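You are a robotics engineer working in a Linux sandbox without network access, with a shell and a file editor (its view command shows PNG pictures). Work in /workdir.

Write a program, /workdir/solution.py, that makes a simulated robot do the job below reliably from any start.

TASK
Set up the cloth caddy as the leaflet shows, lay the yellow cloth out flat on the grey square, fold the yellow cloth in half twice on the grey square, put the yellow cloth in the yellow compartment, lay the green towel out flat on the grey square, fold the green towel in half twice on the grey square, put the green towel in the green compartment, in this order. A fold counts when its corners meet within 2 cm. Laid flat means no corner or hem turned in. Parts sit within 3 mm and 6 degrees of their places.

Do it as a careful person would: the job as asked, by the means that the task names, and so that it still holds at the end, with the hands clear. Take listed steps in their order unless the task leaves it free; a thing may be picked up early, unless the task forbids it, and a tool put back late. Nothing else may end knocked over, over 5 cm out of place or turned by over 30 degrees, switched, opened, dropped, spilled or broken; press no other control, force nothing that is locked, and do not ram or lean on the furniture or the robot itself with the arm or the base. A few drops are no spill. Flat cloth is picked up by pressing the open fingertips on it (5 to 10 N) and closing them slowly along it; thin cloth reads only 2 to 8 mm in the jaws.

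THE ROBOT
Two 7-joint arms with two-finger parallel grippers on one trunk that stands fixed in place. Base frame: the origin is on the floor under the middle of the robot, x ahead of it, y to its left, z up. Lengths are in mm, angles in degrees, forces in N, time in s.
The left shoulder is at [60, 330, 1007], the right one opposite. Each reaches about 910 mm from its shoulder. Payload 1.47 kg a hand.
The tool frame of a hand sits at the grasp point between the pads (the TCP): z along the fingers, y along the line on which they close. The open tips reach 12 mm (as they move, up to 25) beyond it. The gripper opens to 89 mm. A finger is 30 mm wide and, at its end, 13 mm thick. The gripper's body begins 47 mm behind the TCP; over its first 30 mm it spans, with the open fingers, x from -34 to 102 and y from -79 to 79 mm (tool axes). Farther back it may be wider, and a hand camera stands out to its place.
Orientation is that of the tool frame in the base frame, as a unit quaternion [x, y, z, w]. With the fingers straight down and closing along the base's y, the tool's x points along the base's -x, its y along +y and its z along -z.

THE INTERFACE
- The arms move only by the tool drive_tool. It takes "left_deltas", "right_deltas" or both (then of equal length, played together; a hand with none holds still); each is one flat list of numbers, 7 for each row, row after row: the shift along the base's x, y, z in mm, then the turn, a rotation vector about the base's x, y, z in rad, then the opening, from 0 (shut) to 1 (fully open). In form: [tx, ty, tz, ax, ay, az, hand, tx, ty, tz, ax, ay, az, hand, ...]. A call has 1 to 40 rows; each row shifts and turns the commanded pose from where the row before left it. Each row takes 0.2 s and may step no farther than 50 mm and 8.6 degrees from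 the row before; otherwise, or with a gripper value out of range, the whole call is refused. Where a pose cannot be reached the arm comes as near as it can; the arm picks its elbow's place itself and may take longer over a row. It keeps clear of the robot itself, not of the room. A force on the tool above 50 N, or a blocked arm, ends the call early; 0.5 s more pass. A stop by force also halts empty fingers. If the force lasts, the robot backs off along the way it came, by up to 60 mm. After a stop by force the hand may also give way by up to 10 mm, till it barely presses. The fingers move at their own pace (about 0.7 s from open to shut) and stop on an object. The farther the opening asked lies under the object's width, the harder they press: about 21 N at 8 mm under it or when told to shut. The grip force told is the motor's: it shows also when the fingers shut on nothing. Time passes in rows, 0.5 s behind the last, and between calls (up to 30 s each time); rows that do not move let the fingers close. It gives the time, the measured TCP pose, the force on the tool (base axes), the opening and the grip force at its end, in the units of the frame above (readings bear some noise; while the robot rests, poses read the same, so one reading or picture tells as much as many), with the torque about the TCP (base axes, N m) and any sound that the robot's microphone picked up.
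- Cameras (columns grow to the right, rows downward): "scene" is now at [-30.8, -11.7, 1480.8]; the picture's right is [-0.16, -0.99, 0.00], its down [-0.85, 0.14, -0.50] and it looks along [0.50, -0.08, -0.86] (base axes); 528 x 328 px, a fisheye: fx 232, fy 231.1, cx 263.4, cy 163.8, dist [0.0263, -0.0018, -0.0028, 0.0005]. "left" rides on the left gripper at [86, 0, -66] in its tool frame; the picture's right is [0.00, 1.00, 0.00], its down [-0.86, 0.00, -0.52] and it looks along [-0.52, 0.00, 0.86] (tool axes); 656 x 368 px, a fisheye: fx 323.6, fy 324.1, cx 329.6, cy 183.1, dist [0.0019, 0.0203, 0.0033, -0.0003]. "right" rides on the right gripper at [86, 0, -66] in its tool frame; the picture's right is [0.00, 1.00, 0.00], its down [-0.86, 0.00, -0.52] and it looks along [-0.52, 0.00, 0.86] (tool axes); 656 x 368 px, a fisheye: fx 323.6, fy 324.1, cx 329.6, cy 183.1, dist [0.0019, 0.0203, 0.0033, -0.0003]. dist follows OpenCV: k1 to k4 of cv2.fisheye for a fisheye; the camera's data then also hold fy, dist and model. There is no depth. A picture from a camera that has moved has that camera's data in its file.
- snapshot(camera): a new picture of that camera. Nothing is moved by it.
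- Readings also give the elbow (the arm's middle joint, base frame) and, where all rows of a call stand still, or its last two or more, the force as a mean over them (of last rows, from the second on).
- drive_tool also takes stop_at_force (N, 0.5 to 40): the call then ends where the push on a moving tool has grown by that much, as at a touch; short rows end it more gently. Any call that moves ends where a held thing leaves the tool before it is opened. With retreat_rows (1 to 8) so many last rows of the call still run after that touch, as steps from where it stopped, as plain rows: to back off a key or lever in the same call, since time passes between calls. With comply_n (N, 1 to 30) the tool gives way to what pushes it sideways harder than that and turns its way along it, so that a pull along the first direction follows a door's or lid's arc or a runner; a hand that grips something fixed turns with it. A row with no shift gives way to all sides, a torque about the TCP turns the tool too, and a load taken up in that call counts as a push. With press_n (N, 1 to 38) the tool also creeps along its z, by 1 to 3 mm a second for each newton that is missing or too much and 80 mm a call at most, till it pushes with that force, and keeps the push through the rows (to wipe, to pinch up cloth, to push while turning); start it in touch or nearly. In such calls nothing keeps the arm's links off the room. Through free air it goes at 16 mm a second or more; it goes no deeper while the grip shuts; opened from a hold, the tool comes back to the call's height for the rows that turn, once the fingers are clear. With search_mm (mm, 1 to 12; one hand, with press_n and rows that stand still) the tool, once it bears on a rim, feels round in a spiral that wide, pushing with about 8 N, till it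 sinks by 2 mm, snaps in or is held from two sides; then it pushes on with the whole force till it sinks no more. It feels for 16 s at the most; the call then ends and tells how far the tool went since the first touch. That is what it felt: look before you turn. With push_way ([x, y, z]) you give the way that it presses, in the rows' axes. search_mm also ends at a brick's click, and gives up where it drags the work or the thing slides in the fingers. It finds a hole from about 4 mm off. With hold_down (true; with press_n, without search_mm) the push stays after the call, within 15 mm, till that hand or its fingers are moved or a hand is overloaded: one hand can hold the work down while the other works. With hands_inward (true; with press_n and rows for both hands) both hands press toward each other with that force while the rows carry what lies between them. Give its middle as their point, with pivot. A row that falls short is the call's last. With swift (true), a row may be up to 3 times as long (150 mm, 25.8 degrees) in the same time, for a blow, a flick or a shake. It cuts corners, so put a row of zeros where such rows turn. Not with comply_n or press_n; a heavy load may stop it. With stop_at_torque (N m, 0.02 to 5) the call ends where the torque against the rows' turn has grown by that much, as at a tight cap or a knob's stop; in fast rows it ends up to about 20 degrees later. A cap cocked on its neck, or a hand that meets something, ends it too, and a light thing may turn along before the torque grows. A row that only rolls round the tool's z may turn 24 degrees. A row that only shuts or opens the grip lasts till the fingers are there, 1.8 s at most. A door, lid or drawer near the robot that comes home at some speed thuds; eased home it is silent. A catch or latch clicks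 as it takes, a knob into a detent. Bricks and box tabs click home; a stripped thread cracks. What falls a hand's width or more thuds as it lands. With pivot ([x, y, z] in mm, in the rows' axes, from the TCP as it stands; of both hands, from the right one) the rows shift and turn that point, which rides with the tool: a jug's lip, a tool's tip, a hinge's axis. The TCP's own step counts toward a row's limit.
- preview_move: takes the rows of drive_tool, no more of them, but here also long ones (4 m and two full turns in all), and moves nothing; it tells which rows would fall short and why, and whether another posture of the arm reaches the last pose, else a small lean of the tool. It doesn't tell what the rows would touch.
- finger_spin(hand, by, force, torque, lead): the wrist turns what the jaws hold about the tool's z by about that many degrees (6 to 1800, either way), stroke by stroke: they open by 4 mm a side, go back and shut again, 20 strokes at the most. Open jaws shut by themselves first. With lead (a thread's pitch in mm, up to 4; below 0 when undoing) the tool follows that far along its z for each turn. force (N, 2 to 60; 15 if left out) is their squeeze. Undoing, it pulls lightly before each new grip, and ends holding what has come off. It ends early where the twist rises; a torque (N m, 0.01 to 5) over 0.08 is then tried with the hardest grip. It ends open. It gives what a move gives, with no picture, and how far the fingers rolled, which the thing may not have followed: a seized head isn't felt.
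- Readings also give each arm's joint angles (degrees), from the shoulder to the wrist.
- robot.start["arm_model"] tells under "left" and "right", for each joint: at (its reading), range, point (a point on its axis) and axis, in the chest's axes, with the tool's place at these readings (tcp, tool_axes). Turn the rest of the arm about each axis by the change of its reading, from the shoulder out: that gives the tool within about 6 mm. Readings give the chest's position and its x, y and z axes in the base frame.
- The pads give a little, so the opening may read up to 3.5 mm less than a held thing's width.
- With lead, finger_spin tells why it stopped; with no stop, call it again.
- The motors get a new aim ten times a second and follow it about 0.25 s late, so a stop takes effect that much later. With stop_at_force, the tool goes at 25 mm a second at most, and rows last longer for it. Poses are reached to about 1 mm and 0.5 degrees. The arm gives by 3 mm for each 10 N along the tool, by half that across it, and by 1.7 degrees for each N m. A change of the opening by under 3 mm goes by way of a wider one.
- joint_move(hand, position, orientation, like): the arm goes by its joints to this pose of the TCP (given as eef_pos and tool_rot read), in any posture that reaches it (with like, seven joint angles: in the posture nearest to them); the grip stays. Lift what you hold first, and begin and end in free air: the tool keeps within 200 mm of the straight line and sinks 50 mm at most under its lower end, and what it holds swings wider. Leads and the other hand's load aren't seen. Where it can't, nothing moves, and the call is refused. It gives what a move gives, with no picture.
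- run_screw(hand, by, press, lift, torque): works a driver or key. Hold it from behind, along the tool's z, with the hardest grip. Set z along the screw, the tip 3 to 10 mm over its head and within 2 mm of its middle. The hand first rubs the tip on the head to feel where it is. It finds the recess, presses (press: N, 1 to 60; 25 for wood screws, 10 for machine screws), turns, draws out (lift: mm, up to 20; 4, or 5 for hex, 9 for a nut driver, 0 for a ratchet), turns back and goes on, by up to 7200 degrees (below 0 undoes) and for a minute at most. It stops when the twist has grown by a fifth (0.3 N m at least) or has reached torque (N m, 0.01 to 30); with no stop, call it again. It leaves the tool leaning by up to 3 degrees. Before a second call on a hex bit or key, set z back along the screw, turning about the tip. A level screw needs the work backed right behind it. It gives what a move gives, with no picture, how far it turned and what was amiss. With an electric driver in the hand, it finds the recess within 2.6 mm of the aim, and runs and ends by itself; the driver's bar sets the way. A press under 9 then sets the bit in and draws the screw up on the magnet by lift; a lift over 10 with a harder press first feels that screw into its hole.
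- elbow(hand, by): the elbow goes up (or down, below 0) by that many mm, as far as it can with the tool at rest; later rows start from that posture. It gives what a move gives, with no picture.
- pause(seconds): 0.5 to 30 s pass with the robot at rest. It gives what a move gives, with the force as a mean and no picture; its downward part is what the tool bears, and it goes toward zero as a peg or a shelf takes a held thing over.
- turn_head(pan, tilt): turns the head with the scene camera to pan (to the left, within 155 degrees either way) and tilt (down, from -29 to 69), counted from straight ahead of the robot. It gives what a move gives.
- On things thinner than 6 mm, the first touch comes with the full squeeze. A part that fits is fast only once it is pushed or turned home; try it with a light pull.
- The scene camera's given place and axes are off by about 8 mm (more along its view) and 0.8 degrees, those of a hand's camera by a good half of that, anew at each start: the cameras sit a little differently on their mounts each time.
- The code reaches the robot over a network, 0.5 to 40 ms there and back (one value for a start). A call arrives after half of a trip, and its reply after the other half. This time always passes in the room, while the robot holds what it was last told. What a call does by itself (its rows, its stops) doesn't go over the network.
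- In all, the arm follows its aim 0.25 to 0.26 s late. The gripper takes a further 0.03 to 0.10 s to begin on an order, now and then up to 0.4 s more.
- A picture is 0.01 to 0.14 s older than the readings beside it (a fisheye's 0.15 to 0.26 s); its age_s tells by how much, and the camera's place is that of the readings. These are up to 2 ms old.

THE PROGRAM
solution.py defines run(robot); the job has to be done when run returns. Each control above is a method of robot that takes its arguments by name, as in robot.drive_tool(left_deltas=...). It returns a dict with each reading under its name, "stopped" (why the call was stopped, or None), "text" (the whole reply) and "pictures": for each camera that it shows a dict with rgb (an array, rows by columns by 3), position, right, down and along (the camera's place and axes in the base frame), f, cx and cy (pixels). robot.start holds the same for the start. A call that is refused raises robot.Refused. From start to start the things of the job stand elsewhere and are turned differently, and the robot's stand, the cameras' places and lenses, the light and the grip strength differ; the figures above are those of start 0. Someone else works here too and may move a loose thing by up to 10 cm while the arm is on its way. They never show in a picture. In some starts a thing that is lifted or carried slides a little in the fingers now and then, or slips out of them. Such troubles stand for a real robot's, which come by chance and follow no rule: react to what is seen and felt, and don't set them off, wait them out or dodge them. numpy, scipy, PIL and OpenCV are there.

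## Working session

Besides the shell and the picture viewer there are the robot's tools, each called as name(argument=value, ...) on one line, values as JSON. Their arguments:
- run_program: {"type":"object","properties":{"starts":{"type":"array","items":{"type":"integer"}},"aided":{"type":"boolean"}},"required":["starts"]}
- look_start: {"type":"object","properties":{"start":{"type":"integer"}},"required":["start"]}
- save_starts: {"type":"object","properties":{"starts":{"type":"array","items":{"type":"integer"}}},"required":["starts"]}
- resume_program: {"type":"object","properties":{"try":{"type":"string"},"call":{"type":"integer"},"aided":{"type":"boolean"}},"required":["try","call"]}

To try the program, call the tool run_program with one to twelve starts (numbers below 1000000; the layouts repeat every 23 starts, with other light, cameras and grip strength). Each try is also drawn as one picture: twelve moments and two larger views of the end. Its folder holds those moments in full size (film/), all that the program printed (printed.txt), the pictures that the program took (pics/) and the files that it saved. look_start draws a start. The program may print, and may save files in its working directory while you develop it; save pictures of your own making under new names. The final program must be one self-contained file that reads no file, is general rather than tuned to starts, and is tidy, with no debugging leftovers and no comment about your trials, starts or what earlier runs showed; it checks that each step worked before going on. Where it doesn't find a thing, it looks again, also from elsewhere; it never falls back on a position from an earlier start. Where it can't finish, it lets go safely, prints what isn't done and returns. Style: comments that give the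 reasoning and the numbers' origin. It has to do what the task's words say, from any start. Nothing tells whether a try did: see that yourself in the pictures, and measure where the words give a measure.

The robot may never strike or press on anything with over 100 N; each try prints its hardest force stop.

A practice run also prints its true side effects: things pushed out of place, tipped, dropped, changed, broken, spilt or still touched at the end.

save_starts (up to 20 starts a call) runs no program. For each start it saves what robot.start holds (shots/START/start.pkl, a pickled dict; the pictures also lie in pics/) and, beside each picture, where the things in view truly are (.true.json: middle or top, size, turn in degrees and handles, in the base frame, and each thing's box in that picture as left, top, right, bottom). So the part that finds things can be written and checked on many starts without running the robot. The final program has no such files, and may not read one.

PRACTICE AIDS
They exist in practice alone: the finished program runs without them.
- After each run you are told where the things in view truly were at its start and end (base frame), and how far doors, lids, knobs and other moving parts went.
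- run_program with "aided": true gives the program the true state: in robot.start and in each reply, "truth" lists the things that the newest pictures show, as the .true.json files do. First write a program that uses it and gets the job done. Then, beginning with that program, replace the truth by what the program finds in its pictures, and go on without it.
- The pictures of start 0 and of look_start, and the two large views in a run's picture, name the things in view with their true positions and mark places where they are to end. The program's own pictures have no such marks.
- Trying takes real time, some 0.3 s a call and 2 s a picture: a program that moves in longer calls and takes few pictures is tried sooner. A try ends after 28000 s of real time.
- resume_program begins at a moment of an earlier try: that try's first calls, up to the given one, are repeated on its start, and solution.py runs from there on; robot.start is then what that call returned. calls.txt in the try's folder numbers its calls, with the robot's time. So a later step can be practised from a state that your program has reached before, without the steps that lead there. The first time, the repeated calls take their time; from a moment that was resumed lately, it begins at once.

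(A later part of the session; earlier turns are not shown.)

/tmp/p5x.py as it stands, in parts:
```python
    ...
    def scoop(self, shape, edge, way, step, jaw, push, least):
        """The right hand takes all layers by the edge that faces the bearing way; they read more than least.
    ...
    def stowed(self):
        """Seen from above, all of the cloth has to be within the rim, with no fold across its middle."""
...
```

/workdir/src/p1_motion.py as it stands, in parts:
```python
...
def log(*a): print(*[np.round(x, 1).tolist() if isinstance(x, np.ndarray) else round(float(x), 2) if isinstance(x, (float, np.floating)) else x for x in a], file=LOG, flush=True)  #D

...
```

```bash
cd /workdir; ls runs/030_start100 | grep -v -E 'snap_|top|peek' | head; ls dev | paste -sd' '; for r in 030_start100 030_start101 030_start102 030_start103 030_start104 030_start105 030_start109 033_start142 033_start147 035_start148 035_start149 035_start150 035_start151 035_start152 035_start155 035_start156 035_start157; do echo "== $r"; awk '/STEP yellow 2 True/{f=1} f{print} /STEP yellow 4 True/{exit}' runs/$r/log.txt | grep -E 'look|bears|scoop|smooth|stowed|neat' | cut -c1-170; done | head -150
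```

```text
calls.txt
film
film.png
log.txt
pics
printed.txt
solution.py
args.txt base.py c1.py c2.py c3.py c4.py c5.py cal.py cl.py cl2.py cl3.py cl4.py cl5.py e1.py e10.py e11.py e2.py e3.py e4.py e5.py e6.py e7.py e8.py e9.py kin.py land.py land2.py land3.py lg.sh lib.py m.png m2.py m3.py m4.py m5.py m6.py m7.py m_a.png mk.sh mock.py mont.py o p3_v28.py p3_v33.py p3_v34.py p3_v35.py p4_v26.py p4_v27.py p4_v28.py p4_v29.py p4_v30.py p4_v31.py p4_v33.py p4_v35.py p5_mid.py p5_v27.py p5_v28.py p5_v29.py p5_v30.py p5_v31.py p5_v33.py p5_v35.py pk.py sc.py scenes0.png scenes1.png sn.png sn.py sn139.png sn143.png sn144.png sn154.png solution_v30.py summ.py t.png t1.py t10.py t11.py t12.py t13.py t14.py t2.png t2.py t20.py t21.py t22.py t23.py t24.py t25.py t26.py t27.py t3.py t30.py t4.py t40.py t5.py t6.py t7.py t8.py t9.py tc.py tc2.py tr.py ts.py tsq.py tun.py v1.py v2.py v3.py v4.py v5.py vis.py xs.py
== 030_start100
look 042fold2 t 371.3 cover 0.24 centre [540.7, 4.9] sides [132.3, 130.1, 125.9, 138.2] fill 1.07 seams 238 oblong [140.7, 136.8, 140.8]
  neat 4 [-1.4, -5.3] 0.96 0
   bears 3.8 off -0.7
   bears 2.89 off -0.38
  scoop 47 open 9.3 8.8
  stowed 69.1 0
== 030_start101
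look 057fold2 t 541.3 cover 0.25 centre [534.0, 11.0] sides [136.9, 131.7, 128.7, 135.7] fill 1.06 seams 479 oblong [140.9, 139.3, 52.3]
  neat 4 [-1.2, -2.8] 0.96 0
   bears 3.8 off -0.56
   bears 3.08 off -0.59
   bears 2.31 off -0.34
  scoop 47 open 8.5 8.1
  stowed 67.22 0
== 030_start102
look 041fold2 t 366.6 cover 0.25 centre [540.7, 13.5] sides [138.0, 134.5, 130.7, 138.9] fill 1.05 seams 190 oblong [142.1, 140.5, 140.1]
  neat 4 [0.0, -1.6] 0.96 0
   bears 3.8 off -0.7
   bears 2.89 off -0.29
  scoop 47 open 8.9 8.4
  stowed 67.92 0
== 030_start103
look 103fold2 t 996.3 cover 0.25 centre [542.0, -41.7] sides [135.0, 130.1, 133.7, 129.4] fill 1.07 seams 301 oblong [138.8, 137.8, 49.4]
  neat 4 [-3.3, -4.3] 0.97 0
   bears 3.8 off -0.56
   bears 3.08 off -0.45
  scoop 47 open 10.2 8.8
  stowed 73.83 0
== 030_start104
look 041fold2 t 336.0 cover 0.25 centre [542.1, -39.0] sides [133.1, 131.0, 132.9, 135.6] fill 1.05 seams 90 oblong [138.3, 137.6, 139.4]
  neat 4 [-3.8, -4.5] 0.98 0
   bears 3.8 off -0.49
  scoop 47 open 8.6 8.5
  stowed 67.01 0
== 030_start105
look 042fold2 t 414.1 cover 0.25 centre [539.2, 10.1] sides [134.1, 131.7, 129.9, 138.9] fill 1.05 seams 164 oblong [141.4, 137.9, 141.8]
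  neat 4 [-0.7, -4.2] 0.96 0
   bears 3.8 off -0.58
   bears 3.04 off -0.53
   bears 2.36 off -0.27
  scoop 47 open 8.7 8.7
  stowed 67.56 0
== 030_start109
look 066fold2 t 611.9 cover 0.25 centre [539.2, 111.4] sides [134.2, 133.4, 127.0, 138.0] fill 1.07 seams 933 oblong [141.4, 141.1, 51.4]
  neat 4 [-0.7, -1.0] 0.95 27
   bears 3.8 off -0.77
   bears 2.8 off -0.5
   bears 2.15 off 0.11
  scoop 47 open 7.9 3.5
look 071fold2 t 652.9 cover 0.24 centre [543.3, 112.2] sides [130.3, 121.1, 128.6, 137.8] fill 1.11 seams 944 oblong [141.8, 139.2, 137.2]
  neat 4 [-0.3, -2.9] 0.94 28
   bears 3.8 off -0.65
   bears 2.96 off -0.52
   bears 2.28 off -0.11
  scoop 53 open 12.9 6.2
  stowed 67.05 0
== 033_start142
look 039fold2 t 336.4 cover 0.26 centre [538.6, 12.1] sides [135.6, 130.8, 136.9, 136.8] fill 1.06 seams 188 oblong [140.8, 139.7, 50.5]
  neat 4 [-1.3, -2.4] 0.98 0
  neat 4 [-1.3, -2.4] 0.98 0
  neat 4 [-1.3, -2.4] 0.98 0
   bears 2.9 off -0.3
  scoop 47 open 9.0 8.5
  stowed 67.13 0
== 033_start147
look 039fold2 t 349.1 cover 0.26 centre [537.2, 12.8] sides [137.7, 133.5, 129.0, 138.5] fill 1.06 seams 180 oblong [142.1, 139.3, 140.1]
  neat 4 [0.0, -2.8] 0.97 0
  neat 4 [0.0, -2.8] 0.97 0
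  neat 4 [0.0, -2.8] 0.97 0
   bears 2.9 off -0.31
  scoop 47 open 8.7 8.7
  stowed 66.04 0
== 035_start148
look 039fold2 t 349.5 cover 0.25 centre [540.3, 11.3] sides [133.8, 132.4, 129.8, 138.1] fill 1.06 seams 185 oblong [141.0, 137.6, 142.1]
  neat 4 [-1.1, -4.5] 0.97 0
  neat 4 [-1.1, -4.5] 0.97 0
  neat 4 [-1.1, -4.5] 0.97 0
   bears 2.9 off -0.37
  scoop 47 open 8.7 8.5
  stowed 67.04 0
== 035_start149
look 049fold2 t 490.1 cover 0.25 centre [541.7, -38.9] sides [134.9, 131.9, 130.0, 137.9] fill 1.06 seams 111 oblong [140.7, 138.3, 140.8]
  neat 4 [-1.4, -3.8] 0.97 0
  neat 4 [-1.4, -3.8] 0.97 0
  neat 4 [-1.4, -3.8] 0.97 0
   bears 2.9 off -0.34
  scoop 47 open 8.9 8.9
  stowed 66.98 0
== 035_start150
look 043fold2 t 395.9 cover 0.25 centre [542.9, -42.3] sides [133.8, 128.3, 135.9, 138.6] fill 1.06 seams 182 oblong [141.4, 139.1, 139.9]
  neat 4 [-0.7, -3.0] 0.97 0
  neat 4 [-0.7, -3.0] 0.97 0
  neat 4 [-0.7, -3.0] 0.97 0
   bears 2.9 off -0.38
  scoop 47 open 13.9 13.9
look 048fold2 t 422.1 cover 0.25 centre [546.5, -36.2] sides [130.8, 123.7, 136.4, 139.3] fill 1.07 seams 138 oblong [141.2, 139.6, 139.2]
  neat 4 [-0.9, -2.5] 0.95 0
   bears 2.9 off -0.28
  scoop 53 open 6.5 6.5
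look 052fold2 t 452.0 cover 0.24 centre [545.4, -39.5] sides [132.0, 129.0, 125.8, 139.4] fill 1.06 seams 4 oblong [142.8, 135.8, 136.7]
  neat 4 [0.7, -6.3] 0.94 0
   bears 2.9 off -0.5
  scoop 44 open 13.6 10.2
  stowed 70.91 0
== 035_start151
look 048fold2 t 433.0 cover 0.27 centre [534.1, 15.3] sides [134.6, 140.0, 125.6, 145.7] fill 1.08 seams 192 oblong [150.0, 140.0, 141.8]
  neat 4 [7.9, -2.1] 0.95 0
  neat 4 [7.9, -2.1] 0.95 0
  neat 4 [7.9, -2.1] 0.95 0
   bears 2.9 off -0.22
  scoop 47 open 13.8 13.8
look 053fold2 t 460.9 cover 0.26 centre [537.3, 20.3] sides [133.6, 138.7, 128.8, 146.7] fill 1.06 seams 51 oblong [150.3, 138.5, 140.3]
  neat 4 [8.2, -3.6] 0.96 0
   bears 2.9 off -0.23
  scoop 53 open 7.7 6.8
  stowed 72.96 0
== 035_start152
look 047fold2 t 452.7 cover 0.26 centre [535.6, 14.2] sides [136.0, 134.0, 130.3, 140.3] fill 1.06 seams 158 oblong [142.7, 139.0, 140.6]
  neat 4 [0.6, -3.1] 0.97 0
  neat 4 [0.6, -3.1] 0.97 0
  neat 4 [0.6, -3.1] 0.97 0
   bears 2.9 off -0.47
  scoop 47 open 8.5 8.5
  stowed 67.04 0
== 035_start155
look 046fold2 t 441.9 cover 0.25 centre [540.1, 109.5] sides [133.6, 132.8, 131.6, 131.6] fill 1.08 seams 60 oblong [140.1, 137.5, 140.7]
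  neat 4 [-2.0, -4.6] 0.98 0
  neat 4 [-2.0, -4.6] 0.98 0
  neat 4 [-2.0, -4.6] 0.98 0
   bears 2.9 off -0.19
  scoop 47 open 8.8 8.8
  stowed 66.01 0
== 035_start156
look 062fold2 t 653.6 cover 0.26 centre [541.6, 13.8] sides [137.1, 126.8, 136.6, 135.1] fill 1.08 seams 307 oblong [142.8, 140.0, 140.3]
  neat 4 [0.7, -2.1] 0.97 0
  neat 4 [0.7, -2.1] 0.97 0
  neat 4 [0.7, -2.1] 0.97 0
   bears 2.9 off -0.42
  scoop 47 open 8.8 6.6
  stowed 67.0 0
== 035_start157
look 052fold2 t 528.9 cover 0.25 centre [541.3, 10.2] sides [134.0, 134.4, 129.6, 137.0] fill 1.07 seams 247 oblong [141.0, 140.6, 140.1]
  neat 4 [-1.1, -1.5] 0.97 0
  neat 4 [-1.1, -1.5] 0.97 0
  neat 4 [-1.1, -1.5] 0.97 0
   bears 2.9 off 0.07
  scoop 47 open 6.8 6.0
look 057fold2 t 556.5 cover 0.24 centre [546.0, 15.2] sides [133.1, 131.3, 128.0, 137.5] fill 1.04 seams 240 oblong [140.0, 136.7, 141.1]
  neat 4 [-2.1, -5.4] 0.95 0
```

```bash
cd /workdir; diff <(sed -n '/def scoop/,/def shot/p' runs/030_start100/solution.py) <(sed -n '/def scoop/,/def shot/p' src/p5_fold.py); grep -n '^SCOOP' -A1 runs/030_start100/solution.py; sed -n '/def take_pack/,/def draw_in/p' runs/030_start100/solution.py; ls runs/035_start15[01]/peek*scoop* runs/035_start15[5-7]/peek*scoop*
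```

```text
1,2c1,2
<     def scoop(self, shape, edge, way, layers, jaw):
<         """The right hand takes all layers by the edge that faces the bearing way.
---
>     def scoop(self, shape, edge, way, step, jaw, push, least):
>         """The right hand takes all layers by the edge that faces the bearing way; they read more than least.
6c6
<         arms, inward, step = self.arms, at(-heading(way), 0), PRESSED[self.colour][layers]
---
>         arms, inward = self.arms, at(-heading(way), 0)
8d7
<         push = 15   # half of it is the inner finger's, under which the lowest layer must not slide
36c35
<         closing = [pose(width, sunk()) for width in np.linspace(jaw, 4 * self.thick, 7)[1:]]
---
>         closing = [pose(width, sunk()) for width in np.linspace(jaw, 4 * self.thick, 7 + 2 * (push > 20))[1:]]
41,42c40,44
<         # A reading thicker than the layers themselves is a fold that is jammed crosswise.
<         return TOP_ONLY[self.colour] < arms.opening(R) < 5 * self.thick
---
>         # Less means that the lower layers were missed, and much more that the edge has rolled into a wad.
>         if least < arms.opening(R) < 5 * self.thick:
>             return True
>         arms.path([pose(width, 5) for width in (26, 36, jaw)] + [pose(jaw, 60)])
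>         return False
913:SCOOP = 47                                  # a narrower scoop misses the lower layer, a wider one doubles the towel over
914-HAND_WIDTH = 160                            # across the open fingers' linkage
    def take_pack(self, shape, jaw):
        """Lifts the pack by its first crease, till it hangs. Returns the length that hangs, or None.

        Hung this way round, the second crease keeps the layers from sliding on one another.
        """
        arms, (edge, way) = self.arms, shape.side(SLANT - 180)
        if not self.scoop(shape, edge, way, 4, jaw):
            return None
        length, a = CLOTH / 2 - 12 - jaw / 2, attitude(way + 270, 12, way + 180)
        peel = ((20, 55), (60, length + 30), (60, length + 80))
        lifted = arms.path([{R: tips_at(at(edge - (jaw - 4 + by) * heading(way), z), a)} for by, z in peel], step=20)
        return length if lifted and arms.holds(R) else None

    def draw_in(self, length):
runs/035_start150/peek039scoop.png
runs/035_start150/peek046scoop.png
runs/035_start150/peek050scoop.png
runs/035_start150/peek054scoop.png
runs/035_start150/peek069scoop.png
runs/035_start150/peek076scoop.png
runs/035_start151/peek044scoop.png
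runs/035_start151/peek051scoop.png
runs/035_start151/peek055scoop.png
runs/035_start151/peek070scoop.png
runs/035_start151/peek078scoop.png
runs/035_start155/peek042scoop.png
runs/035_start155/peek049scoop.png
runs/035_start155/peek064scoop.png
runs/035_start155/peek071scoop.png
runs/035_start155/peek075scoop.png
runs/035_start156/peek058scoop.png
runs/035_start156/peek065scoop.png
runs/035_start156/peek081scoop.png
runs/035_start156/peek088scoop.png
runs/035_start157/peek048scoop.png
runs/035_start157/peek055scoop.png
runs/035_start157/peek059scoop.png
runs/035_start157/peek063scoop.png
runs/035_start157/peek078scoop.png
runs/035_start157/peek085scoop.png
```

```bash
cd /workdir; python3 - <<'EOF'
import cv2,numpy as np
fs=[('035_start155','049','8.8'),('035_start150','046','13.9'),('035_start151','051','13.8'),('035_start156','065','8.8>6.6'),('035_start157','055','6.0'),('035_start157','059','53: 6.5'),('035_start150','050','53: 6.5'),('035_start150','054','44: 10.2'),('035_start151','055','53: 6.8')]
ims=[]
for r,n,t in fs:
    im=cv2.imread(f'runs/{r}/peek{n}scoop.png')[130:330,200:460]; im=cv2.resize(im,None,fx=2,fy=2,interpolation=cv2.INTER_CUBIC); cv2.putText(im,f'{r[-3:]} {t}',(5,20),0,0.7,(255,0,255),2); ims.append(im)
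cv2.imwrite('dev/m.png',np.vstack([np.hstack(ims[i:i+3]) for i in (0,3,6)]))
EOF
```

```text
(no output)
```

View /workdir/dev/m.png

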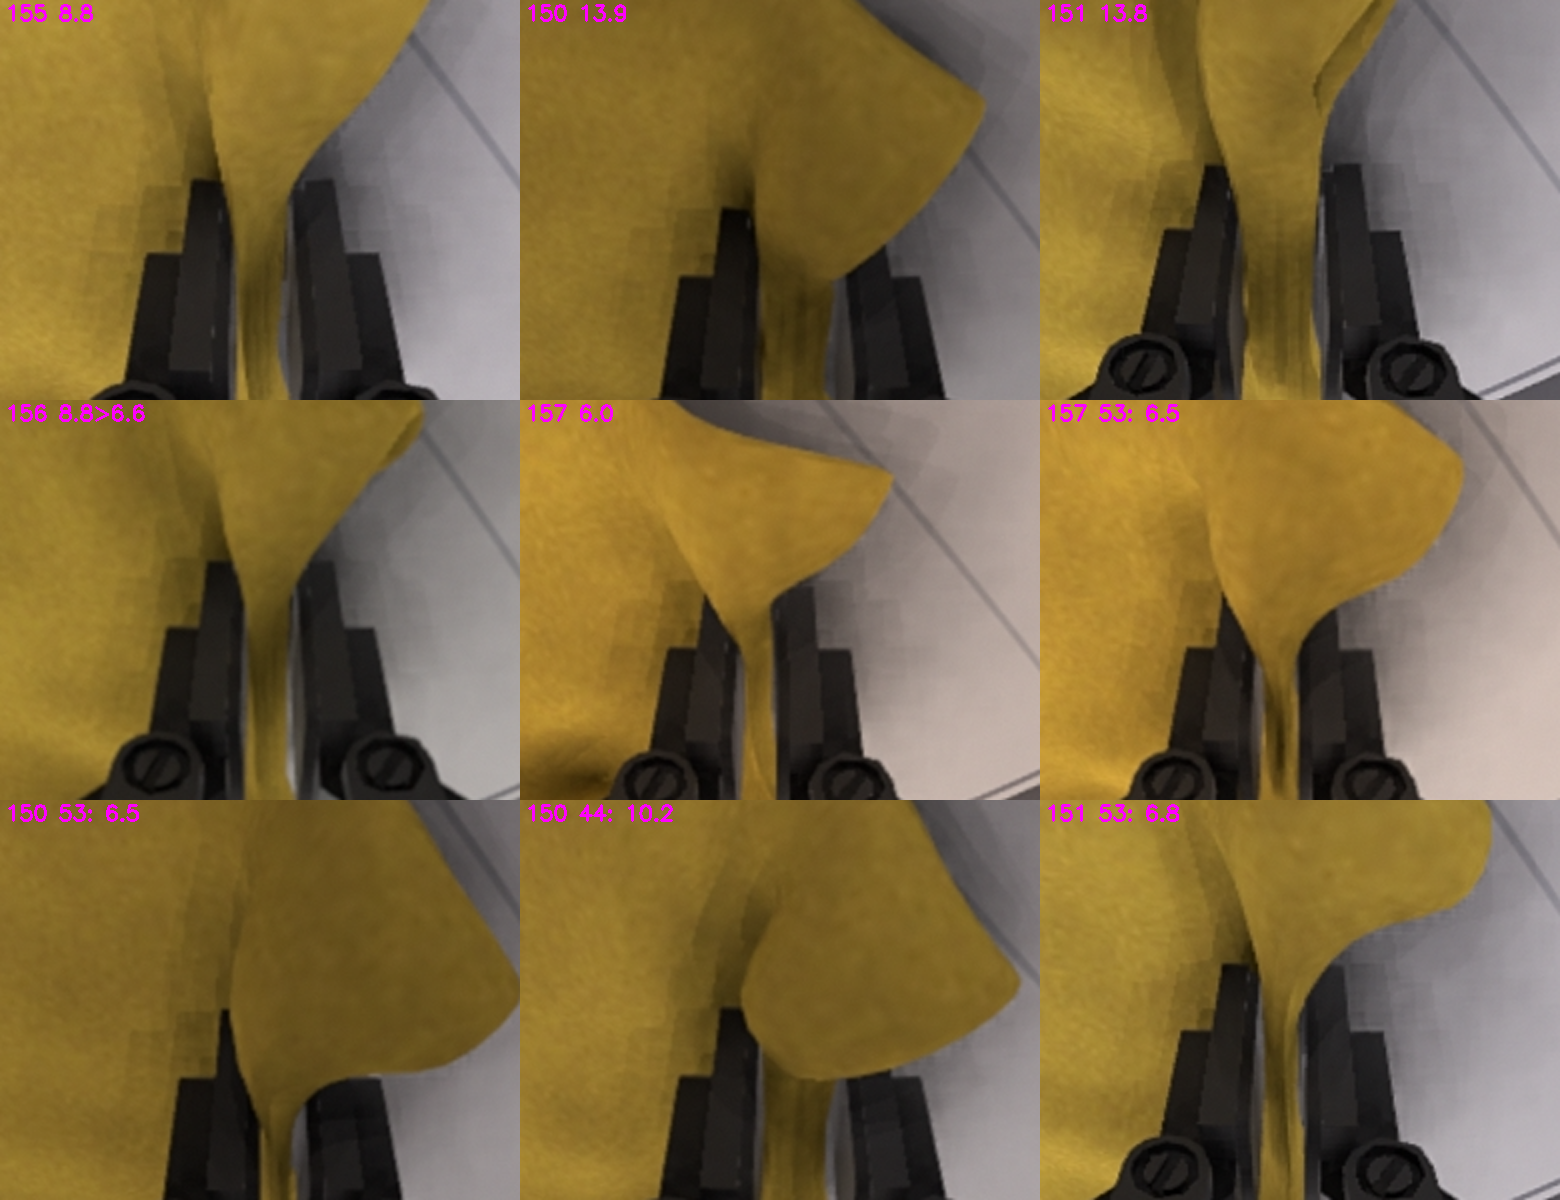

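```bash
cd /workdir; for f in runs/03[035]_start*/log.txt; do awk -v f=$(basename $(dirname $f)) '/scoop/{s=$2":"$4">"$5} /laid/{printf "%s %s laid %s\n", f, s, $2}' $f; done | column -c 200; for f in runs/037_start*/log.txt; do echo $(basename $(dirname $f)) $(grep -E 'GRIP' $f | cut -d' ' -f3-) $(grep scoop $f | tail -1) $(grep LANDED $f | awk '{print $5}'); done
```

```text
037_start184 59 23 0 scoop 59 open 21.9 16.4 14.8 14.8 14.8 14.8 14.8 14.8
037_start185 59 23 24 scoop 59 open 11.8 10.8 10.6 10.6 10.3 10.2 10.6 10.8
037_start186 76 23 0 scoop 76 open 17.3 16.6 15.5 14.8 15.7 15.2 15.2 15.2
037_start187 59 23 0 scoop 59 open 14.9 12.4 12.2 12.2 12.2 11.8 11.8 11.8
037_start188 76 23 0 scoop 76 open 18.4 17.1 16.9 16.2 16.2 16.2 16.2 16.2
037_start189 59 23 0 scoop 59 open 12.9 12.4 12.0 12.0 12.0 11.8 12.1 12.3
037_start190 59 23 24 scoop 59 open 18.3 12.6 11.7 11.7 11.7 11.7 11.7 12.1
037_start191 76 23 0 scoop 76 open 16.9 16.5 15.6 15.6 15.6 15.6 15.6 15.1
037_start192 46 26 0 scoop 46 open 14.0 9.7 8.8 8.4 8.8 8.6 8.8 8.7
037_start193 76 23 0 scoop 76 open 20.1 19.3 17.8 17.8 17.8 17.8 17.8 17.8
037_start194 59 23 0 scoop 59 open 18.0 12.3 11.0 11.0 11.0 11.0 11.0 11.0
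037_start195 59 23 0 scoop 59 open 12.3 10.9 10.8 10.8 10.8 10.8 10.8 10.8bash: column: command not found
```

```bash
cd /workdir; for f in runs/03[035]_start*/log.txt; do awk -v f=$(basename $(dirname $f)) '/scoop/{s=$2":"$4">"$5} /laid/{printf "%s %s laid %s\n", f, s, $2}' $f; done | paste - - ; grep -h -B1 -A1 -E 'scoop (4[0-9]|5[0-9]) open [0-9.]+ 1[2-4]\.' runs/02[5-9]_start*/log.txt | head -40 | cut -c1-150
```

```text
030_start100 47:9.3>8.8 laid 8.5	030_start100 47:12.0>9.7 laid 9.1
030_start101 47:8.5>8.1 laid 8.1	030_start101 47:14.9>11.7 laid 10.4
030_start102 47:8.9>8.4 laid 7.8	030_start102 47:9.9>8.4 laid the
030_start103 47:10.2>8.8 laid 8.2	030_start103 47:10.2>8.8 laid the
030_start104 47:8.6>8.5 laid 8.2	030_start104 53:12.5>8.3 laid the
030_start105 47:8.7>8.7 laid 8.2	030_start105 53:10.7>8.3 laid the
030_start106 47:9.9>8.5 laid 8.0	030_start106 47:13.3>12.0 laid 12.0
030_start107 47:10.7>8.5 laid 8.2	030_start107 47:14.3>9.6 laid 8.5
030_start108 53:9.9>3.5 laid the	030_start109 53:12.9>6.2 laid 7.0
030_start109 47:14.0>13.1 laid 12.1	030_start110 47:7.1>5.9 laid the
030_start111 47:8.8>8.8 laid 8.3	030_start111 47:8.8>8.8 laid the
033_start142 47:9.0>8.5 laid 8.5	033_start147 47:8.7>8.7 laid 8.0
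033_start147 59:14.4>13.2 laid 12.5	035_start148 47:8.7>8.5 laid 8.2
035_start148 59:19.3>14.3 laid 12.7	035_start149 47:8.9>8.9 laid 8.5
035_start149 65:18.4>14.9 laid 14.4	035_start150 44:13.6>10.2 laid 10.2
035_start150 59:22.8>16.0 laid 15.8	035_start151 53:7.7>6.8 laid 6.4
035_start151 59:13.9>13.0 laid 12.2	035_start152 47:8.5>8.5 laid 8.5
035_start152 59:16.4>16.4 laid 15.8	035_start155 47:8.8>8.8 laid 8.4
035_start155 65:16.8>14.1 laid 13.9	035_start156 47:8.8>6.6 laid 6.2
035_start156 59:21.5>17.9 laid 17.8	035_start157 44:7.5>6.9 laid 6.9
035_start157 59:20.1>15.3 laid 15.0	
   bears 5.85 off 0.41 sunk -1.35 [-1.8, -0.8, 7.9]
  scoop 46 open 12.9 12.8
  over 12.6
--
   bears 7.1 off 0.03 sunk -1.86 [-0.3, 0.8, 8.8]
  scoop 46 open 12.9 12.0
  over 12.4
--
   bears 6.75 off 1.0 sunk 3.64 [-0.8, -0.3, 6.5]
  scoop 46 open 13.4 13.4
  laid 12.6
--
   bears 2.2 off 0.13
  scoop 46 open 12.8 12.8
  over 12.9
--
   bears 2.43 off 0.37
  scoop 54 open 12.4 12.4
  laid 12.4
--
   bears 6.6 off 0.19
  scoop 46 open 12.5 12.0
  over 12.8
--
   bears 2.2 off -0.05
  scoop 46 open 12.7 12.0
  over 2.7
--
   bears 2.66 off -0.09
  scoop 54 open 13.7 12.3
  laid 12.3
--
   bears 2.2 off 0.1
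  scoop 46 open 12.7 12.7
  over 12.9
```

```bash
cd /workdir; grep -l -E 'scoop 54 open (12.4|13.7)' runs/02[5-9]_start*/log.txt | while read f; do echo $f; grep -B6 -A6 -E 'scoop 54 open (12.4|13.7)' $f | cut -c1-160; ls $(dirname $f) | grep peek | paste -sd' '; done
```

```text
runs/028_start13/log.txt
  neat 4 [-0.2, -3.2] 0.97 0
caddy [621.417, -348.767, -0.045, 1.004] 0.14 136
  unmoved 48
   bears 4.4 off -0.77
   bears 3.4 off -0.74
   bears 2.43 off 0.37
  scoop 54 open 12.4 12.4
  laid 12.4
  stowed 134.05 224
caddy [621.378, -349.474, -0.126, 1.004] 0.13 122
  pinch right 46 z [34.2] [48.6] f [7.4] open [6.1] [2.8]
STEP yellow 4 False 420.0
   untwist right [114.5, 29.6, -133.5, 130.0, 21.6, 72.6, -19.6] [-10.1, -19.3, -0.5, 130.9, -0.1, 68.3, -0.4]
peek035scoop.png peek036over.png peek037open.png peek039corner.png peek042scoop.png peek043hang.png peek044hangscene.png peek045laid.png peek047stowed.png peek066scoop.png peek080scoop.png
runs/028_start51/log.txt
  neat 4 [-1.7, -2.5] 0.96 0
caddy [617.044, -255.876, -0.444, 1.009] 0.13 141
  unmoved 42
   bears 4.4 off -0.83
   bears 3.33 off -0.51
   bears 2.66 off -0.09
  scoop 54 open 13.7 12.3
  laid 12.3
  stowed 139.52 69
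FAILED capped in stow
END 882.2
[('divider', [617.0, -256.0, 769.0], 0, 90.0), ('yellow marker peg', [546.0, -362.0, 777.0], 0, -169.0), ('green marker peg', [686.0, -363.0, 777.0], 0, 176.0),
peek043scoop.png peek046scoop.png peek049scoop.png peek050over.png peek051open.png peek053corner.png peek079scoop.png peek080over.png peek081open.png peek083corner.png peek086scoop.png peek087hang.png peek088hangscene.png peek089laid.png peek091stowed.png
```

```bash
cd /workdir; python3 - <<'EOF'
import cv2,numpy as np
fs=['028_start13/peek042scoop','028_start13/peek045laid','028_start13/peek047stowed','028_start51/peek086scoop','028_start51/peek089laid','028_start51/peek091stowed']
ims=[cv2.resize(cv2.imread(f'runs/{f}.png'),None,fx=.8,fy=.8) for f in fs]
cv2.imwrite('dev/m.png',np.vstack([np.hstack(ims[i:i+3]) for i in (0,3)]))
EOF
```

```text
(no output)
```

View /workdir/dev/m.png

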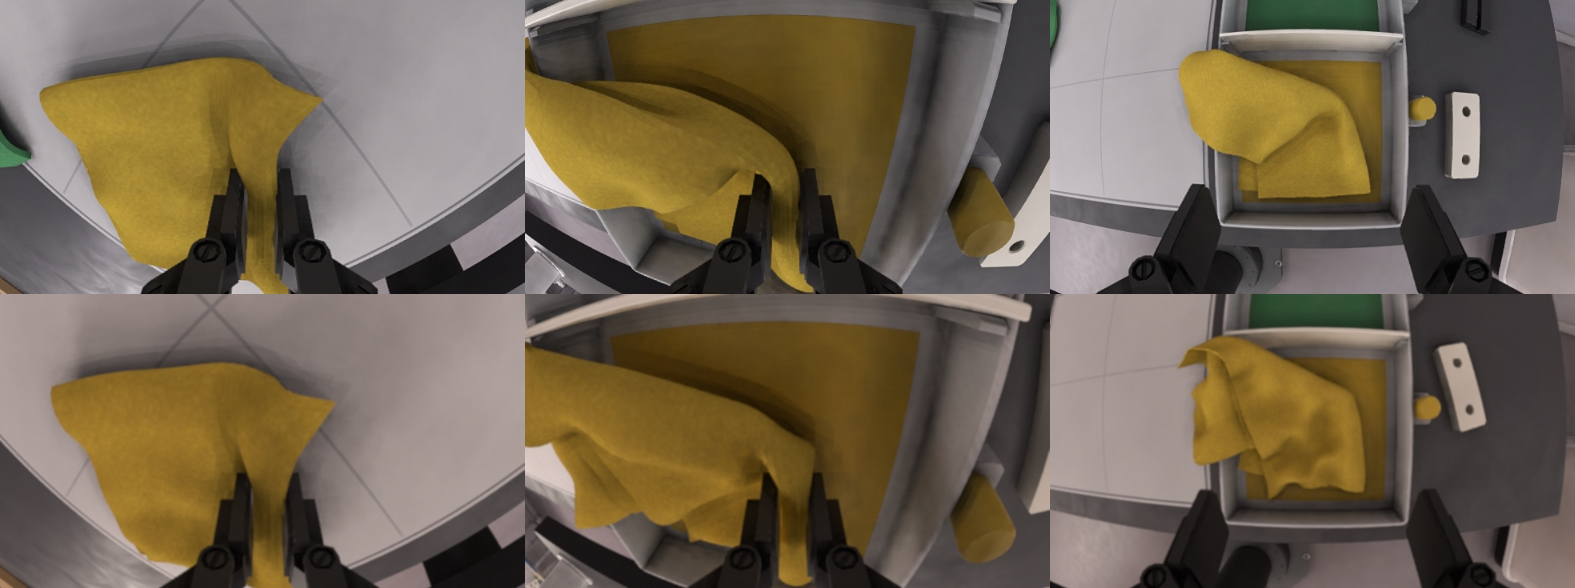

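```bash
cd /workdir; python3 - <<'EOF'
import cv2,numpy as np,glob
ims=[]
for r,t in (('035_start150','44: 10.2'),('035_start151','53: 6.8'),('035_start156','47: 6.6'),('035_start157','44: 6.9'),('030_start109','53: 6.2'),('035_start155','47: 8.8')):
    f=sorted(glob.glob(f'runs/{r}/peek*stowed.png'))
    if not f: f=sorted(glob.glob(f'runs/{r}/peek*stow*.png'))
    im=cv2.resize(cv2.imread(f[0])[74:294,208:438],None,fx=2.2,fy=2.2,interpolation=cv2.INTER_CUBIC); cv2.putText(im,r[-3:]+' '+t,(5,20),0,0.7,(255,0,255),2); ims.append(im)
cv2.imwrite('dev/m.png',np.vstack([np.hstack(ims[i:i+3]) for i in (0,3)]))
EOF
```

```text
(no output)
```

View /workdir/dev/m.png

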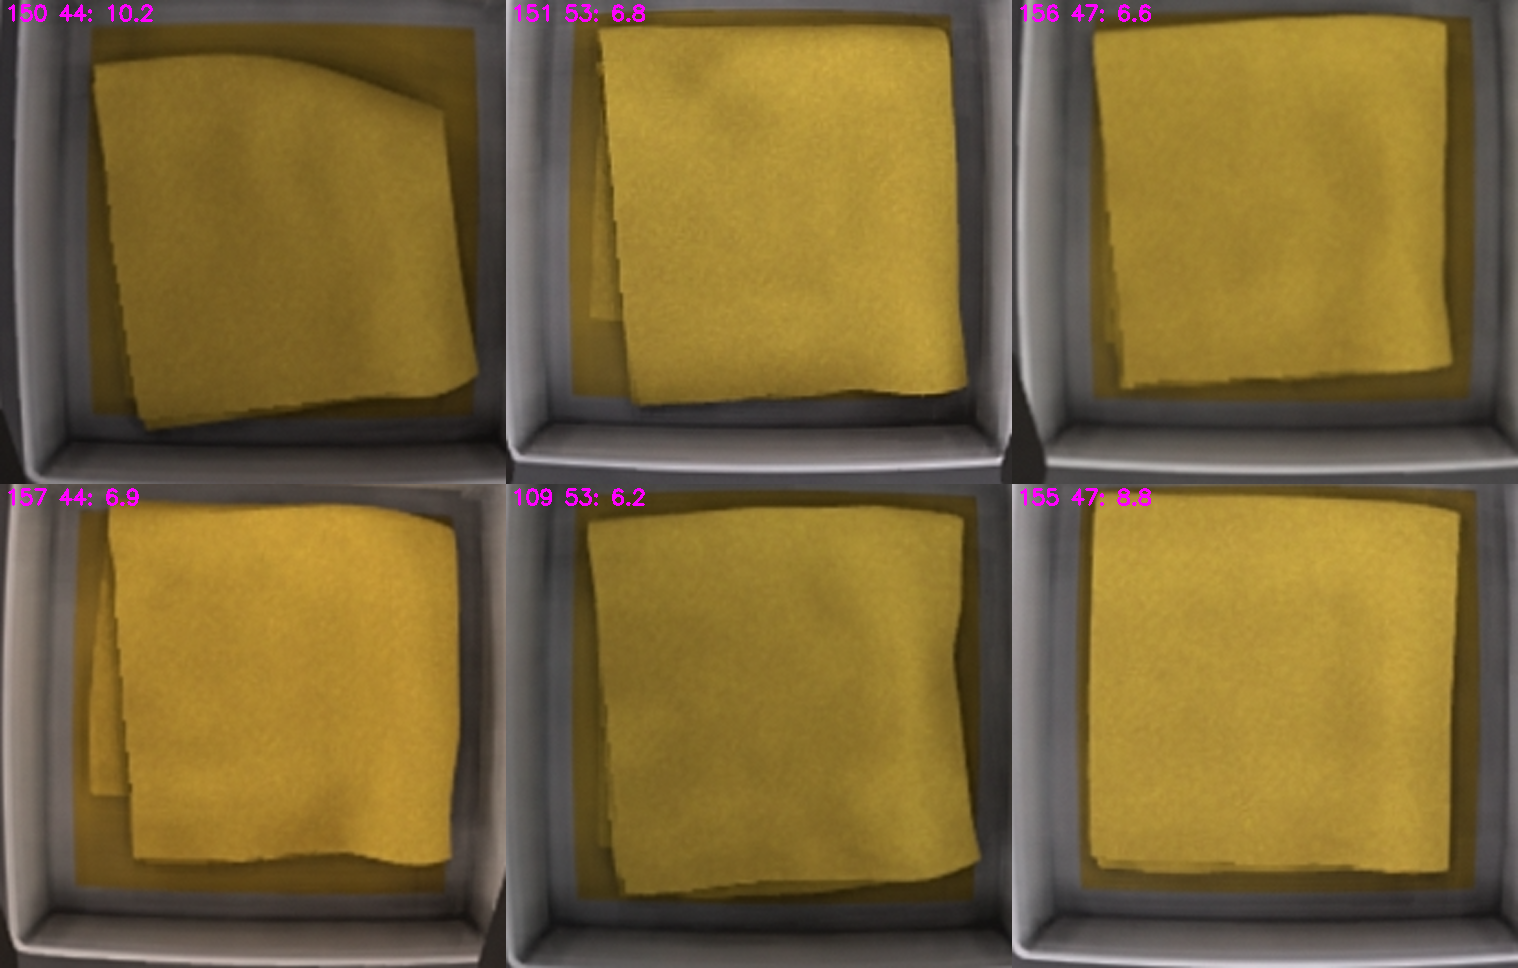

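```bash
cd /workdir; cat > dev/sc2.py <<'EOF'
import glob,re,sys
rows=[]
for f in sorted(glob.glob('runs/0[23]*_start*/log.txt')):
    colour=None; share=None; cover=None; n=0
    for l in open(f):
        m=re.match(r'FLAT (\S+)',l)
        if m: colour=m.group(1); n=0
        m=re.match(r'look \d+(\S*) t (\S+) cover (\S+)',l)
        if m: cover=float(m.group(3))
        m=re.match(r'\s+bears (\S+) off (\S+)',l)
        if m: step,share=float(m.group(1)),float(m.group(2))
        m=re.match(r'STEP \S+ \d True',l)
        if m: n=0
        m=re.match(r'\s+scoop (\S+) open (\S+) (\S+)',l)
        if m and share is not None and cover:
            rows.append((colour,4 if cover<0.35 else 2,n,share,step,int(float(m.group(1))),float(m.group(2)),float(m.group(3)),f.split('/')[1])); n+=1; share=None
for key in (('yellow',4),('yellow',2),('green',4),('green',2)):
    print(key)
    print(' | '.join(f'{r[3]:+.2f} s{r[4]:.1f} j{r[5]} {r[7]}{"r" if r[2] else ""} {r[8][1:3]}' for r in sorted([r for r in rows if r[:2]==key],key=lambda r:r[3])))
EOF
python3 dev/sc2.py
```

```text
('yellow', 4)
-0.55 s3.1 j54 4.6r 27 | -0.50 s2.9 j44 10.2r 35 | -0.49 s3.8 j47 8.5 30 | -0.49 s3.1 j47 8.8 30 | -0.47 s3.4 j54 11.8r 27 | -0.47 s2.9 j47 8.5 35 | -0.46 s3.3 j46 8.1 28 | -0.45 s3.1 j47 8.8 30 | -0.45 s3.1 j47 8.5 30 | -0.42 s2.9 j47 6.6 35 | -0.38 s2.9 j47 8.8 30 | -0.38 s2.9 j47 13.9 35 | -0.38 s2.9 j44 6.9r 35 | -0.37 s2.9 j47 8.5 35 | -0.35 s4.3 j54 3.5r 27 | -0.34 s2.3 j47 8.1 30 | -0.34 s2.9 j47 8.9 35 | -0.32 s2.9 j53 6.5r 35 | -0.31 s2.9 j47 8.7 33 | -0.30 s2.9 j47 8.5 33 | -0.29 s2.9 j47 8.4 30 | -0.28 s2.9 j53 6.5r 35 | -0.27 s2.4 j47 8.7 30 | -0.23 s2.9 j53 6.8r 35 | -0.22 s5.8 j54 4.8r 27 | -0.22 s2.9 j47 13.8 35 | -0.21 s3.1 j54 6.8 28 | -0.20 s2.8 j54 11.7r 27 | -0.19 s2.9 j47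 8.8 35 | -0.18 s5.8 j54 11.3r 27 | -0.14 s2.6 j60 3.9r 31 | -0.11 s2.3 j53 6.2r 30 | -0.09 s2.7 j54 12.3 28 | -0.06 s2.6 j47 4.7 31 | -0.05 s2.6 j47 3.9 31 | -0.01 s2.6 j60 4.3r 31 | +0.01 s3.5 j62 12.8r 27 | +0.02 s2.2 j47 8.5 30 | +0.07 s2.9 j47 6.0 35 | +0.11 s2.1 j47 3.5 30 | +0.20 s3.5 j62 11.6r 27 | +0.23 s3.5 j62 4.0r 27 | +0.27 s3.5 j62 3.5r 27 | +0.30 s2.5 j46 8.4 28 | +0.37 s2.4 j54 12.4 28 | +0.38 s3.5 j62 3.1r 27
('yellow', 2)
-0.47 s3.0 j36 3.1 27 | -0.39 s3.0 j36 5.0 27 | -0.35 s3.0 j46 8.0 27 | -0.34 s2.2 j36 3.3 27 | -0.33 s3.0 j46 7.5 27 | -0.32 s3.0 j36 2.6 27 | -0.31 s2.2 j46 5.0 28 | -0.25 s3.0 j46 6.4 27 | -0.25 s3.0 j46 11.0 27 | -0.25 s2.2 j46 3.5 28 | -0.23 s3.2 j47 7.4 30 | -0.19 s2.2 j46 3.9 28 | -0.18 s3.2 j47 6.3 30 | -0.14 s3.2 j47 6.5 31 | -0.13 s3.0 j46 6.2 27 | -0.13 s2.2 j46 3.6r 28 | -0.13 s3.2 j47 3.1 30 | -0.11 s3.2 j53 3.3r 30 | -0.11 s3.2 j47 6.8 35 | -0.10 s3.0 j46 8.4 27 | -0.09 s2.2 j46 3.4r 28 | -0.09 s3.2 j47 2.8 30 | -0.08 s3.2 j47 6.9 30 | -0.08 s3.2 j47 6.8 35 | -0.07 s2.2 j46 6.2 28 | -0.07 s3.2 j47 6.6 30 | -0.07 s3.2 j47 2.7 30 | -0.05 s3.0 j36 2.7 27 | -0.05 s2.2 j46 12.0r 28 | -0.05 s3.2 j47 5.8 30 | -0.05 s3.2 j47 6.2 35 | -0.04 s2.2 j46 5.6 28 | -0.04 s3.2 j47 6.2 30 | -0.03 s3.2 j47 3.9 30 | -0.03 s3.2 j47 7.2 33 | -0.02 s3.2 j47 7.5 35 | -0.02 s3.2 j47 9.9 35 | -0.01 s3.2 j47 7.3 30 | -0.01 s3.2 j47 6.0 35 | +0.01 s2.2 j46 3.1r 28 | +0.01 s3.2 j47 5.3 30 | +0.01 s3.2 j47 12.1 31 | +0.02 s3.2 j47 6.2 35 | +0.03 s3.2 j47 6.9 31 | +0.04 s3.2 j47 7.6 33 | +0.05 s2.2 j46 6.8 28 | +0.05 s3.2 j47 8.0 30 | +0.06 s3.2 j47 6.6 30 | +0.07 s2.2 j46 3.1r 28 | +0.08 s2.2 j46 6.4 28 | +0.08 s3.2 j47 5.6 35 | +0.09 s3.2 j47 6.3 30 | +0.10 s2.2 j46 12.7 28 | +0.13 s2.2 j46 3.2r 28 | +0.13 s2.2 j46 3.0r 28 | +0.13 s2.2 j46 12.8 28 |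 +0.14 s3.2 j47 5.9 30 | +0.15 s2.2 j46 7.1 28 | +0.17 s3.2 j47 12.4 31 | +0.18 s2.2 j46 6.4 28 | +0.19 s2.2 j46 3.6 28 | +0.19 s3.2 j53 3.5r 30 | +0.27 s2.2 j46 11.9 28 | +0.27 s2.2 j46 4.4 28 | +0.33 s2.2 j46 2.8 28 | +0.35 s2.2 j46 3.9r 28
('green', 4)
-0.52 s13.6 j47 10.9r 32 | -0.49 s12.8 j66 11.8r 31 | -0.49 s12.8 j47 10.4r 31 | -0.49 s12.9 j47 13.5 31 | -0.49 s13.6 j47 10.5r 32 | -0.46 s13.6 j47 14.9r 32 | -0.46 s11.5 j60 15.6r 32 | -0.45 s13.6 j47 14.9r 32 | -0.45 s13.6 j47 11.4r 32 | -0.44 s13.6 j50 12.1 31 | -0.44 s12.8 j47 9.3r 31 | -0.43 s12.9 j66 13.8 31 | -0.41 s13.6 j50 13.2r 31 | -0.38 s12.8 j47 12.5 31 | -0.38 s11.5 j60 15.7r 32 | -0.37 s11.5 j60 12.9r 32 | -0.36 s13.6 j47 13.1 30 | -0.36 s11.5 j60 11.7r 32 | -0.33 s13.6 j47 9.7 30 | -0.33 s11.5 j47 12.8r 32 | -0.32 s12.2 j66 11.3r 31 | -0.32 s11.5 j60 12.6r 32 | -0.31 s11.5 j47 12.8r 32 | -0.29 s11.5 j60 15.0r 32 | -0.28 s11.5 j60 14.7r 32 | -0.26 s13.6 j47 12.0 30 | -0.25 s11.5 j60 14.0r 32 | -0.24 s11.5 j60 15.0r 32 | -0.23 s11.5 j60 12.8r 32 | -0.23 s11.5 j47 12.0r 32 | -0.23 s11.5 j47 12.8r 32 | -0.23 s9.5 j59 12.4 36 | -0.22 s9.5 j59 13.1r 36 | -0.21 s12.2 j66 10.5 31 | -0.19 s9.5 j76 16.6 37 | -0.18 s9.5 j59 12.3 35 | -0.18 s9.5 j59 12.0 36 | -0.17 s11.5 j47 11.8r 32 | -0.15 s12.2 j66 11.0 31 | -0.15 s9.5 j59 14.0 36 | -0.13 s12.2 j66 10.8 31 | -0.13 s11.5 j47 11.2r 32 | -0.13 s9.5 j65 14.9r 35 | -0.12 s12.2 j66 10.6r 31 | -0.12 s12.2 j66 10.7r 31 | -0.11 s9.5 j60 13.6r 32 | -0.11 s9.5 j59 11.1r 36 | -0.10 s9.5 j60 13.3r 32 | -0.09 s9.5 j59 13.0 35 | -0.09 s9.5 j59 10.7 36 | -0.08 s9.5 j59 12.6 37 | -0.07 s9.5 j59 15.5r 36 | -0.04 s12.2 j50 10.6 31 | -0.04 s9.5 j60 15.3r 32 | -0.04 s9.5 j59 13.8r 36 | -0.04 s9.5 j59 15.3r 36 | -0.03 s9.5 j60 14.9r 32 | -0.03 s9.5 j59 14.0r 36 | -0.02 s11.5 j47 15.3r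 32 | -0.02 s9.5 j59 14.8 36 | -0.02 s9.5 j59 13.0r 36 | +0.00 s9.5 j59 15.0r 36 | +0.00 s9.5 j59 12.4 37 | +0.01 s9.5 j59 13.2 33 | +0.01 s9.5 j59 15.4 36 | +0.01 s9.5 j59 15.8r 36 | +0.01 s9.5 j59 10.8 37 | +0.01 s9.5 j76 16.5 37 | +0.02 s12.2 j50 9.6 31 | +0.03 s9.5 j60 16.1r 32 | +0.03 s9.5 j65 14.1r 35 | +0.03 s9.5 j59 14.3r 36 | +0.03 s9.5 j59 11.7r 36 | +0.03 s9.5 j59 16.4 37 | +0.04 s12.2 j50 10.0 31 | +0.04 s9.5 j46 9.7 37 | +0.05 s12.2 j50 9.3 31 | +0.05 s9.5 j60 14.7r 32 | +0.06 s9.5 j60 14.8r 32 | +0.07 s9.5 j59 15.7 36 | +0.08 s9.5 j59 15.7r 36 | +0.08 s9.5 j59 16.0r 36 | +0.09 s13.4 j54 19.5r 27 | +0.09 s9.5 j59 14.7r 36 | +0.09 s9.5 j59 12.4 37 | +0.10 s13.3 j54 9.6r 27 | +0.10 s9.5 j60 14.7r 32 | +0.10 s9.5 j59 13.7 36 | +0.10 s9.5 j59 10.9 37 | +0.11 s9.5 j59 14.9r 36 | +0.12 s9.5 j47 17.0r 32 | +0.12 s9.5 j59 11.7 35 | +0.12 s9.5 j59 12.9r 36 | +0.13 s9.5 j47 10.9r 32 | +0.13 s9.5 j59 16.4 35 | +0.13 s9.5 j59 16.2 36 | +0.14 s13.6 j50 12.6r 31 | +0.15 s9.5 j47 13.2r 32 | +0.15 s9.5 j59 14.5 36 | +0.15 s9.5 j59 12.3 37 | +0.16 s12.2 j50 9.6 31 | +0.17 s9.5 j59 12.1r 36 | +0.18 s13.3 j54 10.4r 27 | +0.18 s13.6 j47 13.7r 32 | +0.18 s9.5 j47 10.5r 32 | +0.19 s9.5 j47 14.7r 32 | +0.19 s13.6 j47 14.7r 32 | +0.23 s13.6 j47 11.7 30 | +0.24 s9.5 j59 17.9 35 | +0.25 s12.2 j50 9.9 31 | +0.25 s9.5 j60 19.7r 32 | +0.28 s13.2 j54 10.0r 27 | +0.29 s11.5 j47 14.8r 32 | +0.29 s9.5 j59 15.6 36 | +0.32 s9.5 j47 14.1r 32 | +0.33 s13.6 j47 9.6 30 | +0.33 s9.5 j59 13.7 36 | +0.34 s9.5 j60 13.0r 32 | +0.34 s11.5 j47 16.5r 32 | +0.35 s9.5 j60 16.8r 32 | +0.35 s9.5 j47 10.9r 32 | +0.35 s9.5 j59 15.3 36 | +0.35 s9.5 j76 17.1 37 | +0.37 s9.5 j47 12.9r 32 | +0.38 s9.5 j47 13.2r 32 | +0.39 s9.5 j59 16.0 35 | +0.40 s9.5 j59 16.8 36 | +0.41 s11.5 j47 13.1r 32 | +0.41 s9.5 j59 15.3 35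 | +0.41 s9.5 j59 15.2r 36 | +0.42 s9.5 j47 13.7r 32 | +0.43 s9.5 j60 16.7r 32 | +0.43 s9.5 j59 14.3 35 | +0.44 s13.6 j47 14.1r 32 | +0.45 s11.5 j60 14.5r 32 | +0.46 s14.3 j66 14.3r 31 | +0.46 s9.5 j47 14.5r 32 | +0.46 s9.5 j59 15.7r 36 | +0.47 s13.6 j50 14.1r 31 | +0.47 s9.5 j60 15.2r 32 | +0.47 s11.5 j47 13.4r 32 | +0.47 s11.5 j60 16.0r 32 | +0.49 s9.5 j76 19.3 37 | +0.54 s11.5 j47 13.7r 32 | +0.62 s13.6 j47 15.7r 32 | +0.67 s13.6 j47 14.8r 32 | +0.70 s6.8 j46 17.2r 27 | +0.78 s16.4 j47 14.4 31 | +0.85 s6.8 j46 9.5r 27 | +0.93 s6.8 j46 9.9r 27 | +0.93 s6.8 j46 10.7r 27 | +0.95 s6.8 j46 10.1r 27 | +1.00 s6.8 j46 13.4r 27
('green', 2)
-0.42 s7.2 j46 6.9 35 | -0.33 s7.2 j46 10.1 35 | -0.32 s7.2 j46 10.5 37 | -0.31 s7.2 j46 6.1 32 | -0.31 s7.2 j46 10.4 36 | -0.28 s7.2 j46 12.2 36 | -0.27 s7.2 j46 9.5 31 | -0.27 s7.2 j46 11.3 36 | -0.27 s7.2 j46 11.5 36 | -0.27 s7.2 j46 8.3 36 | -0.26 s7.2 j46 9.9 37 | -0.26 s7.2 j46 9.8 37 | -0.25 s7.2 j46 7.1 36 | -0.23 s7.2 j46 11.7 36 | -0.23 s7.2 j46 10.7 37 | -0.22 s7.6 j47 5.7 30 | -0.21 s7.0 j46 10.5 27 | -0.21 s7.2 j46 10.1 31 | -0.21 s7.2 j46 7.1 37 | -0.20 s7.6 j47 10.4 30 | -0.20 s7.2 j46 10.7 33 | -0.20 s7.2 j46 10.0 35 | -0.20 s7.2 j46 11.7 37 | -0.18 s7.6 j47 7.1 30 | -0.18 s7.2 j46 5.6 35 | -0.18 s7.2 j46 10.6 36 | -0.18 s7.2 j46 12.8 37 | -0.18 s7.2 j46 11.9 37 | -0.17 s7.4 j56 9.3 27 | -0.17 s7.2 j46 13.3 36 | -0.16 s7.2 j46 7.0 32 | -0.15 s7.2 j46 12.4 31 | -0.15 s7.2 j46 12.5 31 | -0.15 s7.2 j46 9.6 36 | -0.14 s7.6 j47 8.5 30 | -0.14 s7.2 j46 11.7 31 | -0.14 s7.2 j46 11.2 35 | -0.13 s7.6 j47 12.8 30 | -0.13 s7.6 j47 7.9 30 | -0.13 s7.2 j46 10.1 35 | -0.12 s7.1 j46 11.2 27 | -0.12 s7.6 j47 10.5 30 | -0.12 s7.2 j46 12.0 31 | -0.12 s7.2 j46 12.4 31 | -0.12 s7.2 j46 10.6 36 | -0.12 s7.2 j46 12.5 37 | -0.11 s7.2 j46 10.5 35 |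 -0.10 s7.6 j47 8.4 30 | -0.10 s7.2 j46 12.8 31 | -0.09 s7.6 j53 8.3r 30 | -0.09 s7.6 j47 10.0 30 | -0.09 s6.5 j46 12.4 35 | -0.08 s7.2 j46 9.2 32 | -0.08 s7.2 j46 10.4 32 | -0.07 s7.2 j46 9.9 35 | -0.07 s7.2 j46 11.1 36 | -0.06 s7.6 j47 7.0 30 | -0.06 s7.2 j46 12.9 36 | -0.05 s7.6 j47 11.6 30 | -0.05 s7.2 j46 9.9 31 | -0.05 s7.2 j46 9.5 36 | -0.04 s7.2 j46 9.8 31 | -0.04 s7.2 j46 11.0 32 | -0.02 s7.6 j53 7.6r 30 | -0.02 s7.2 j46 9.4 36 | -0.01 s7.2 j46 9.0 37 | +0.01 s7.6 j47 7.4 30 | +0.01 s7.2 j46 11.3 31 | +0.01 s7.2 j46 9.5 36 | +0.01 s6.5 j46 13.1 37 | +0.02 s7.6 j53 7.6r 30 | +0.03 s7.1 j46 12.0 27 | +0.03 s7.2 j46 10.0 27 | +0.03 s7.2 j46 12.6 36 | +0.04 s7.2 j46 10.6 31 | +0.04 s7.2 j46 7.7 32 | +0.06 s7.6 j53 7.6r 30 | +0.08 s7.6 j53 8.3r 30 | +0.09 s7.2 j46 12.0 31 | +0.11 s7.0 j46 9.3 27 | +0.13 s6.9 j56 9.7 27 | +0.14 s7.2 j46 10.3 31 | +0.15 s7.0 j56 10.1 27 | +0.18 s7.2 j46 12.4 31 | +0.19 s6.6 j46 12.0 28 | +0.19 s7.2 j46 10.6 36 | +0.20 s7.2 j46 12.4 37 | +0.23 s5.8 j56 9.1 27 | +0.24 s7.2 j46 10.5 31 | +0.25 s7.2 j46 10.7 32 | +0.27 s7.1 j56 10.0 27 | +0.27 s6.6 j56 9.2 27 | +0.41 s5.8 j46 12.8 27
```

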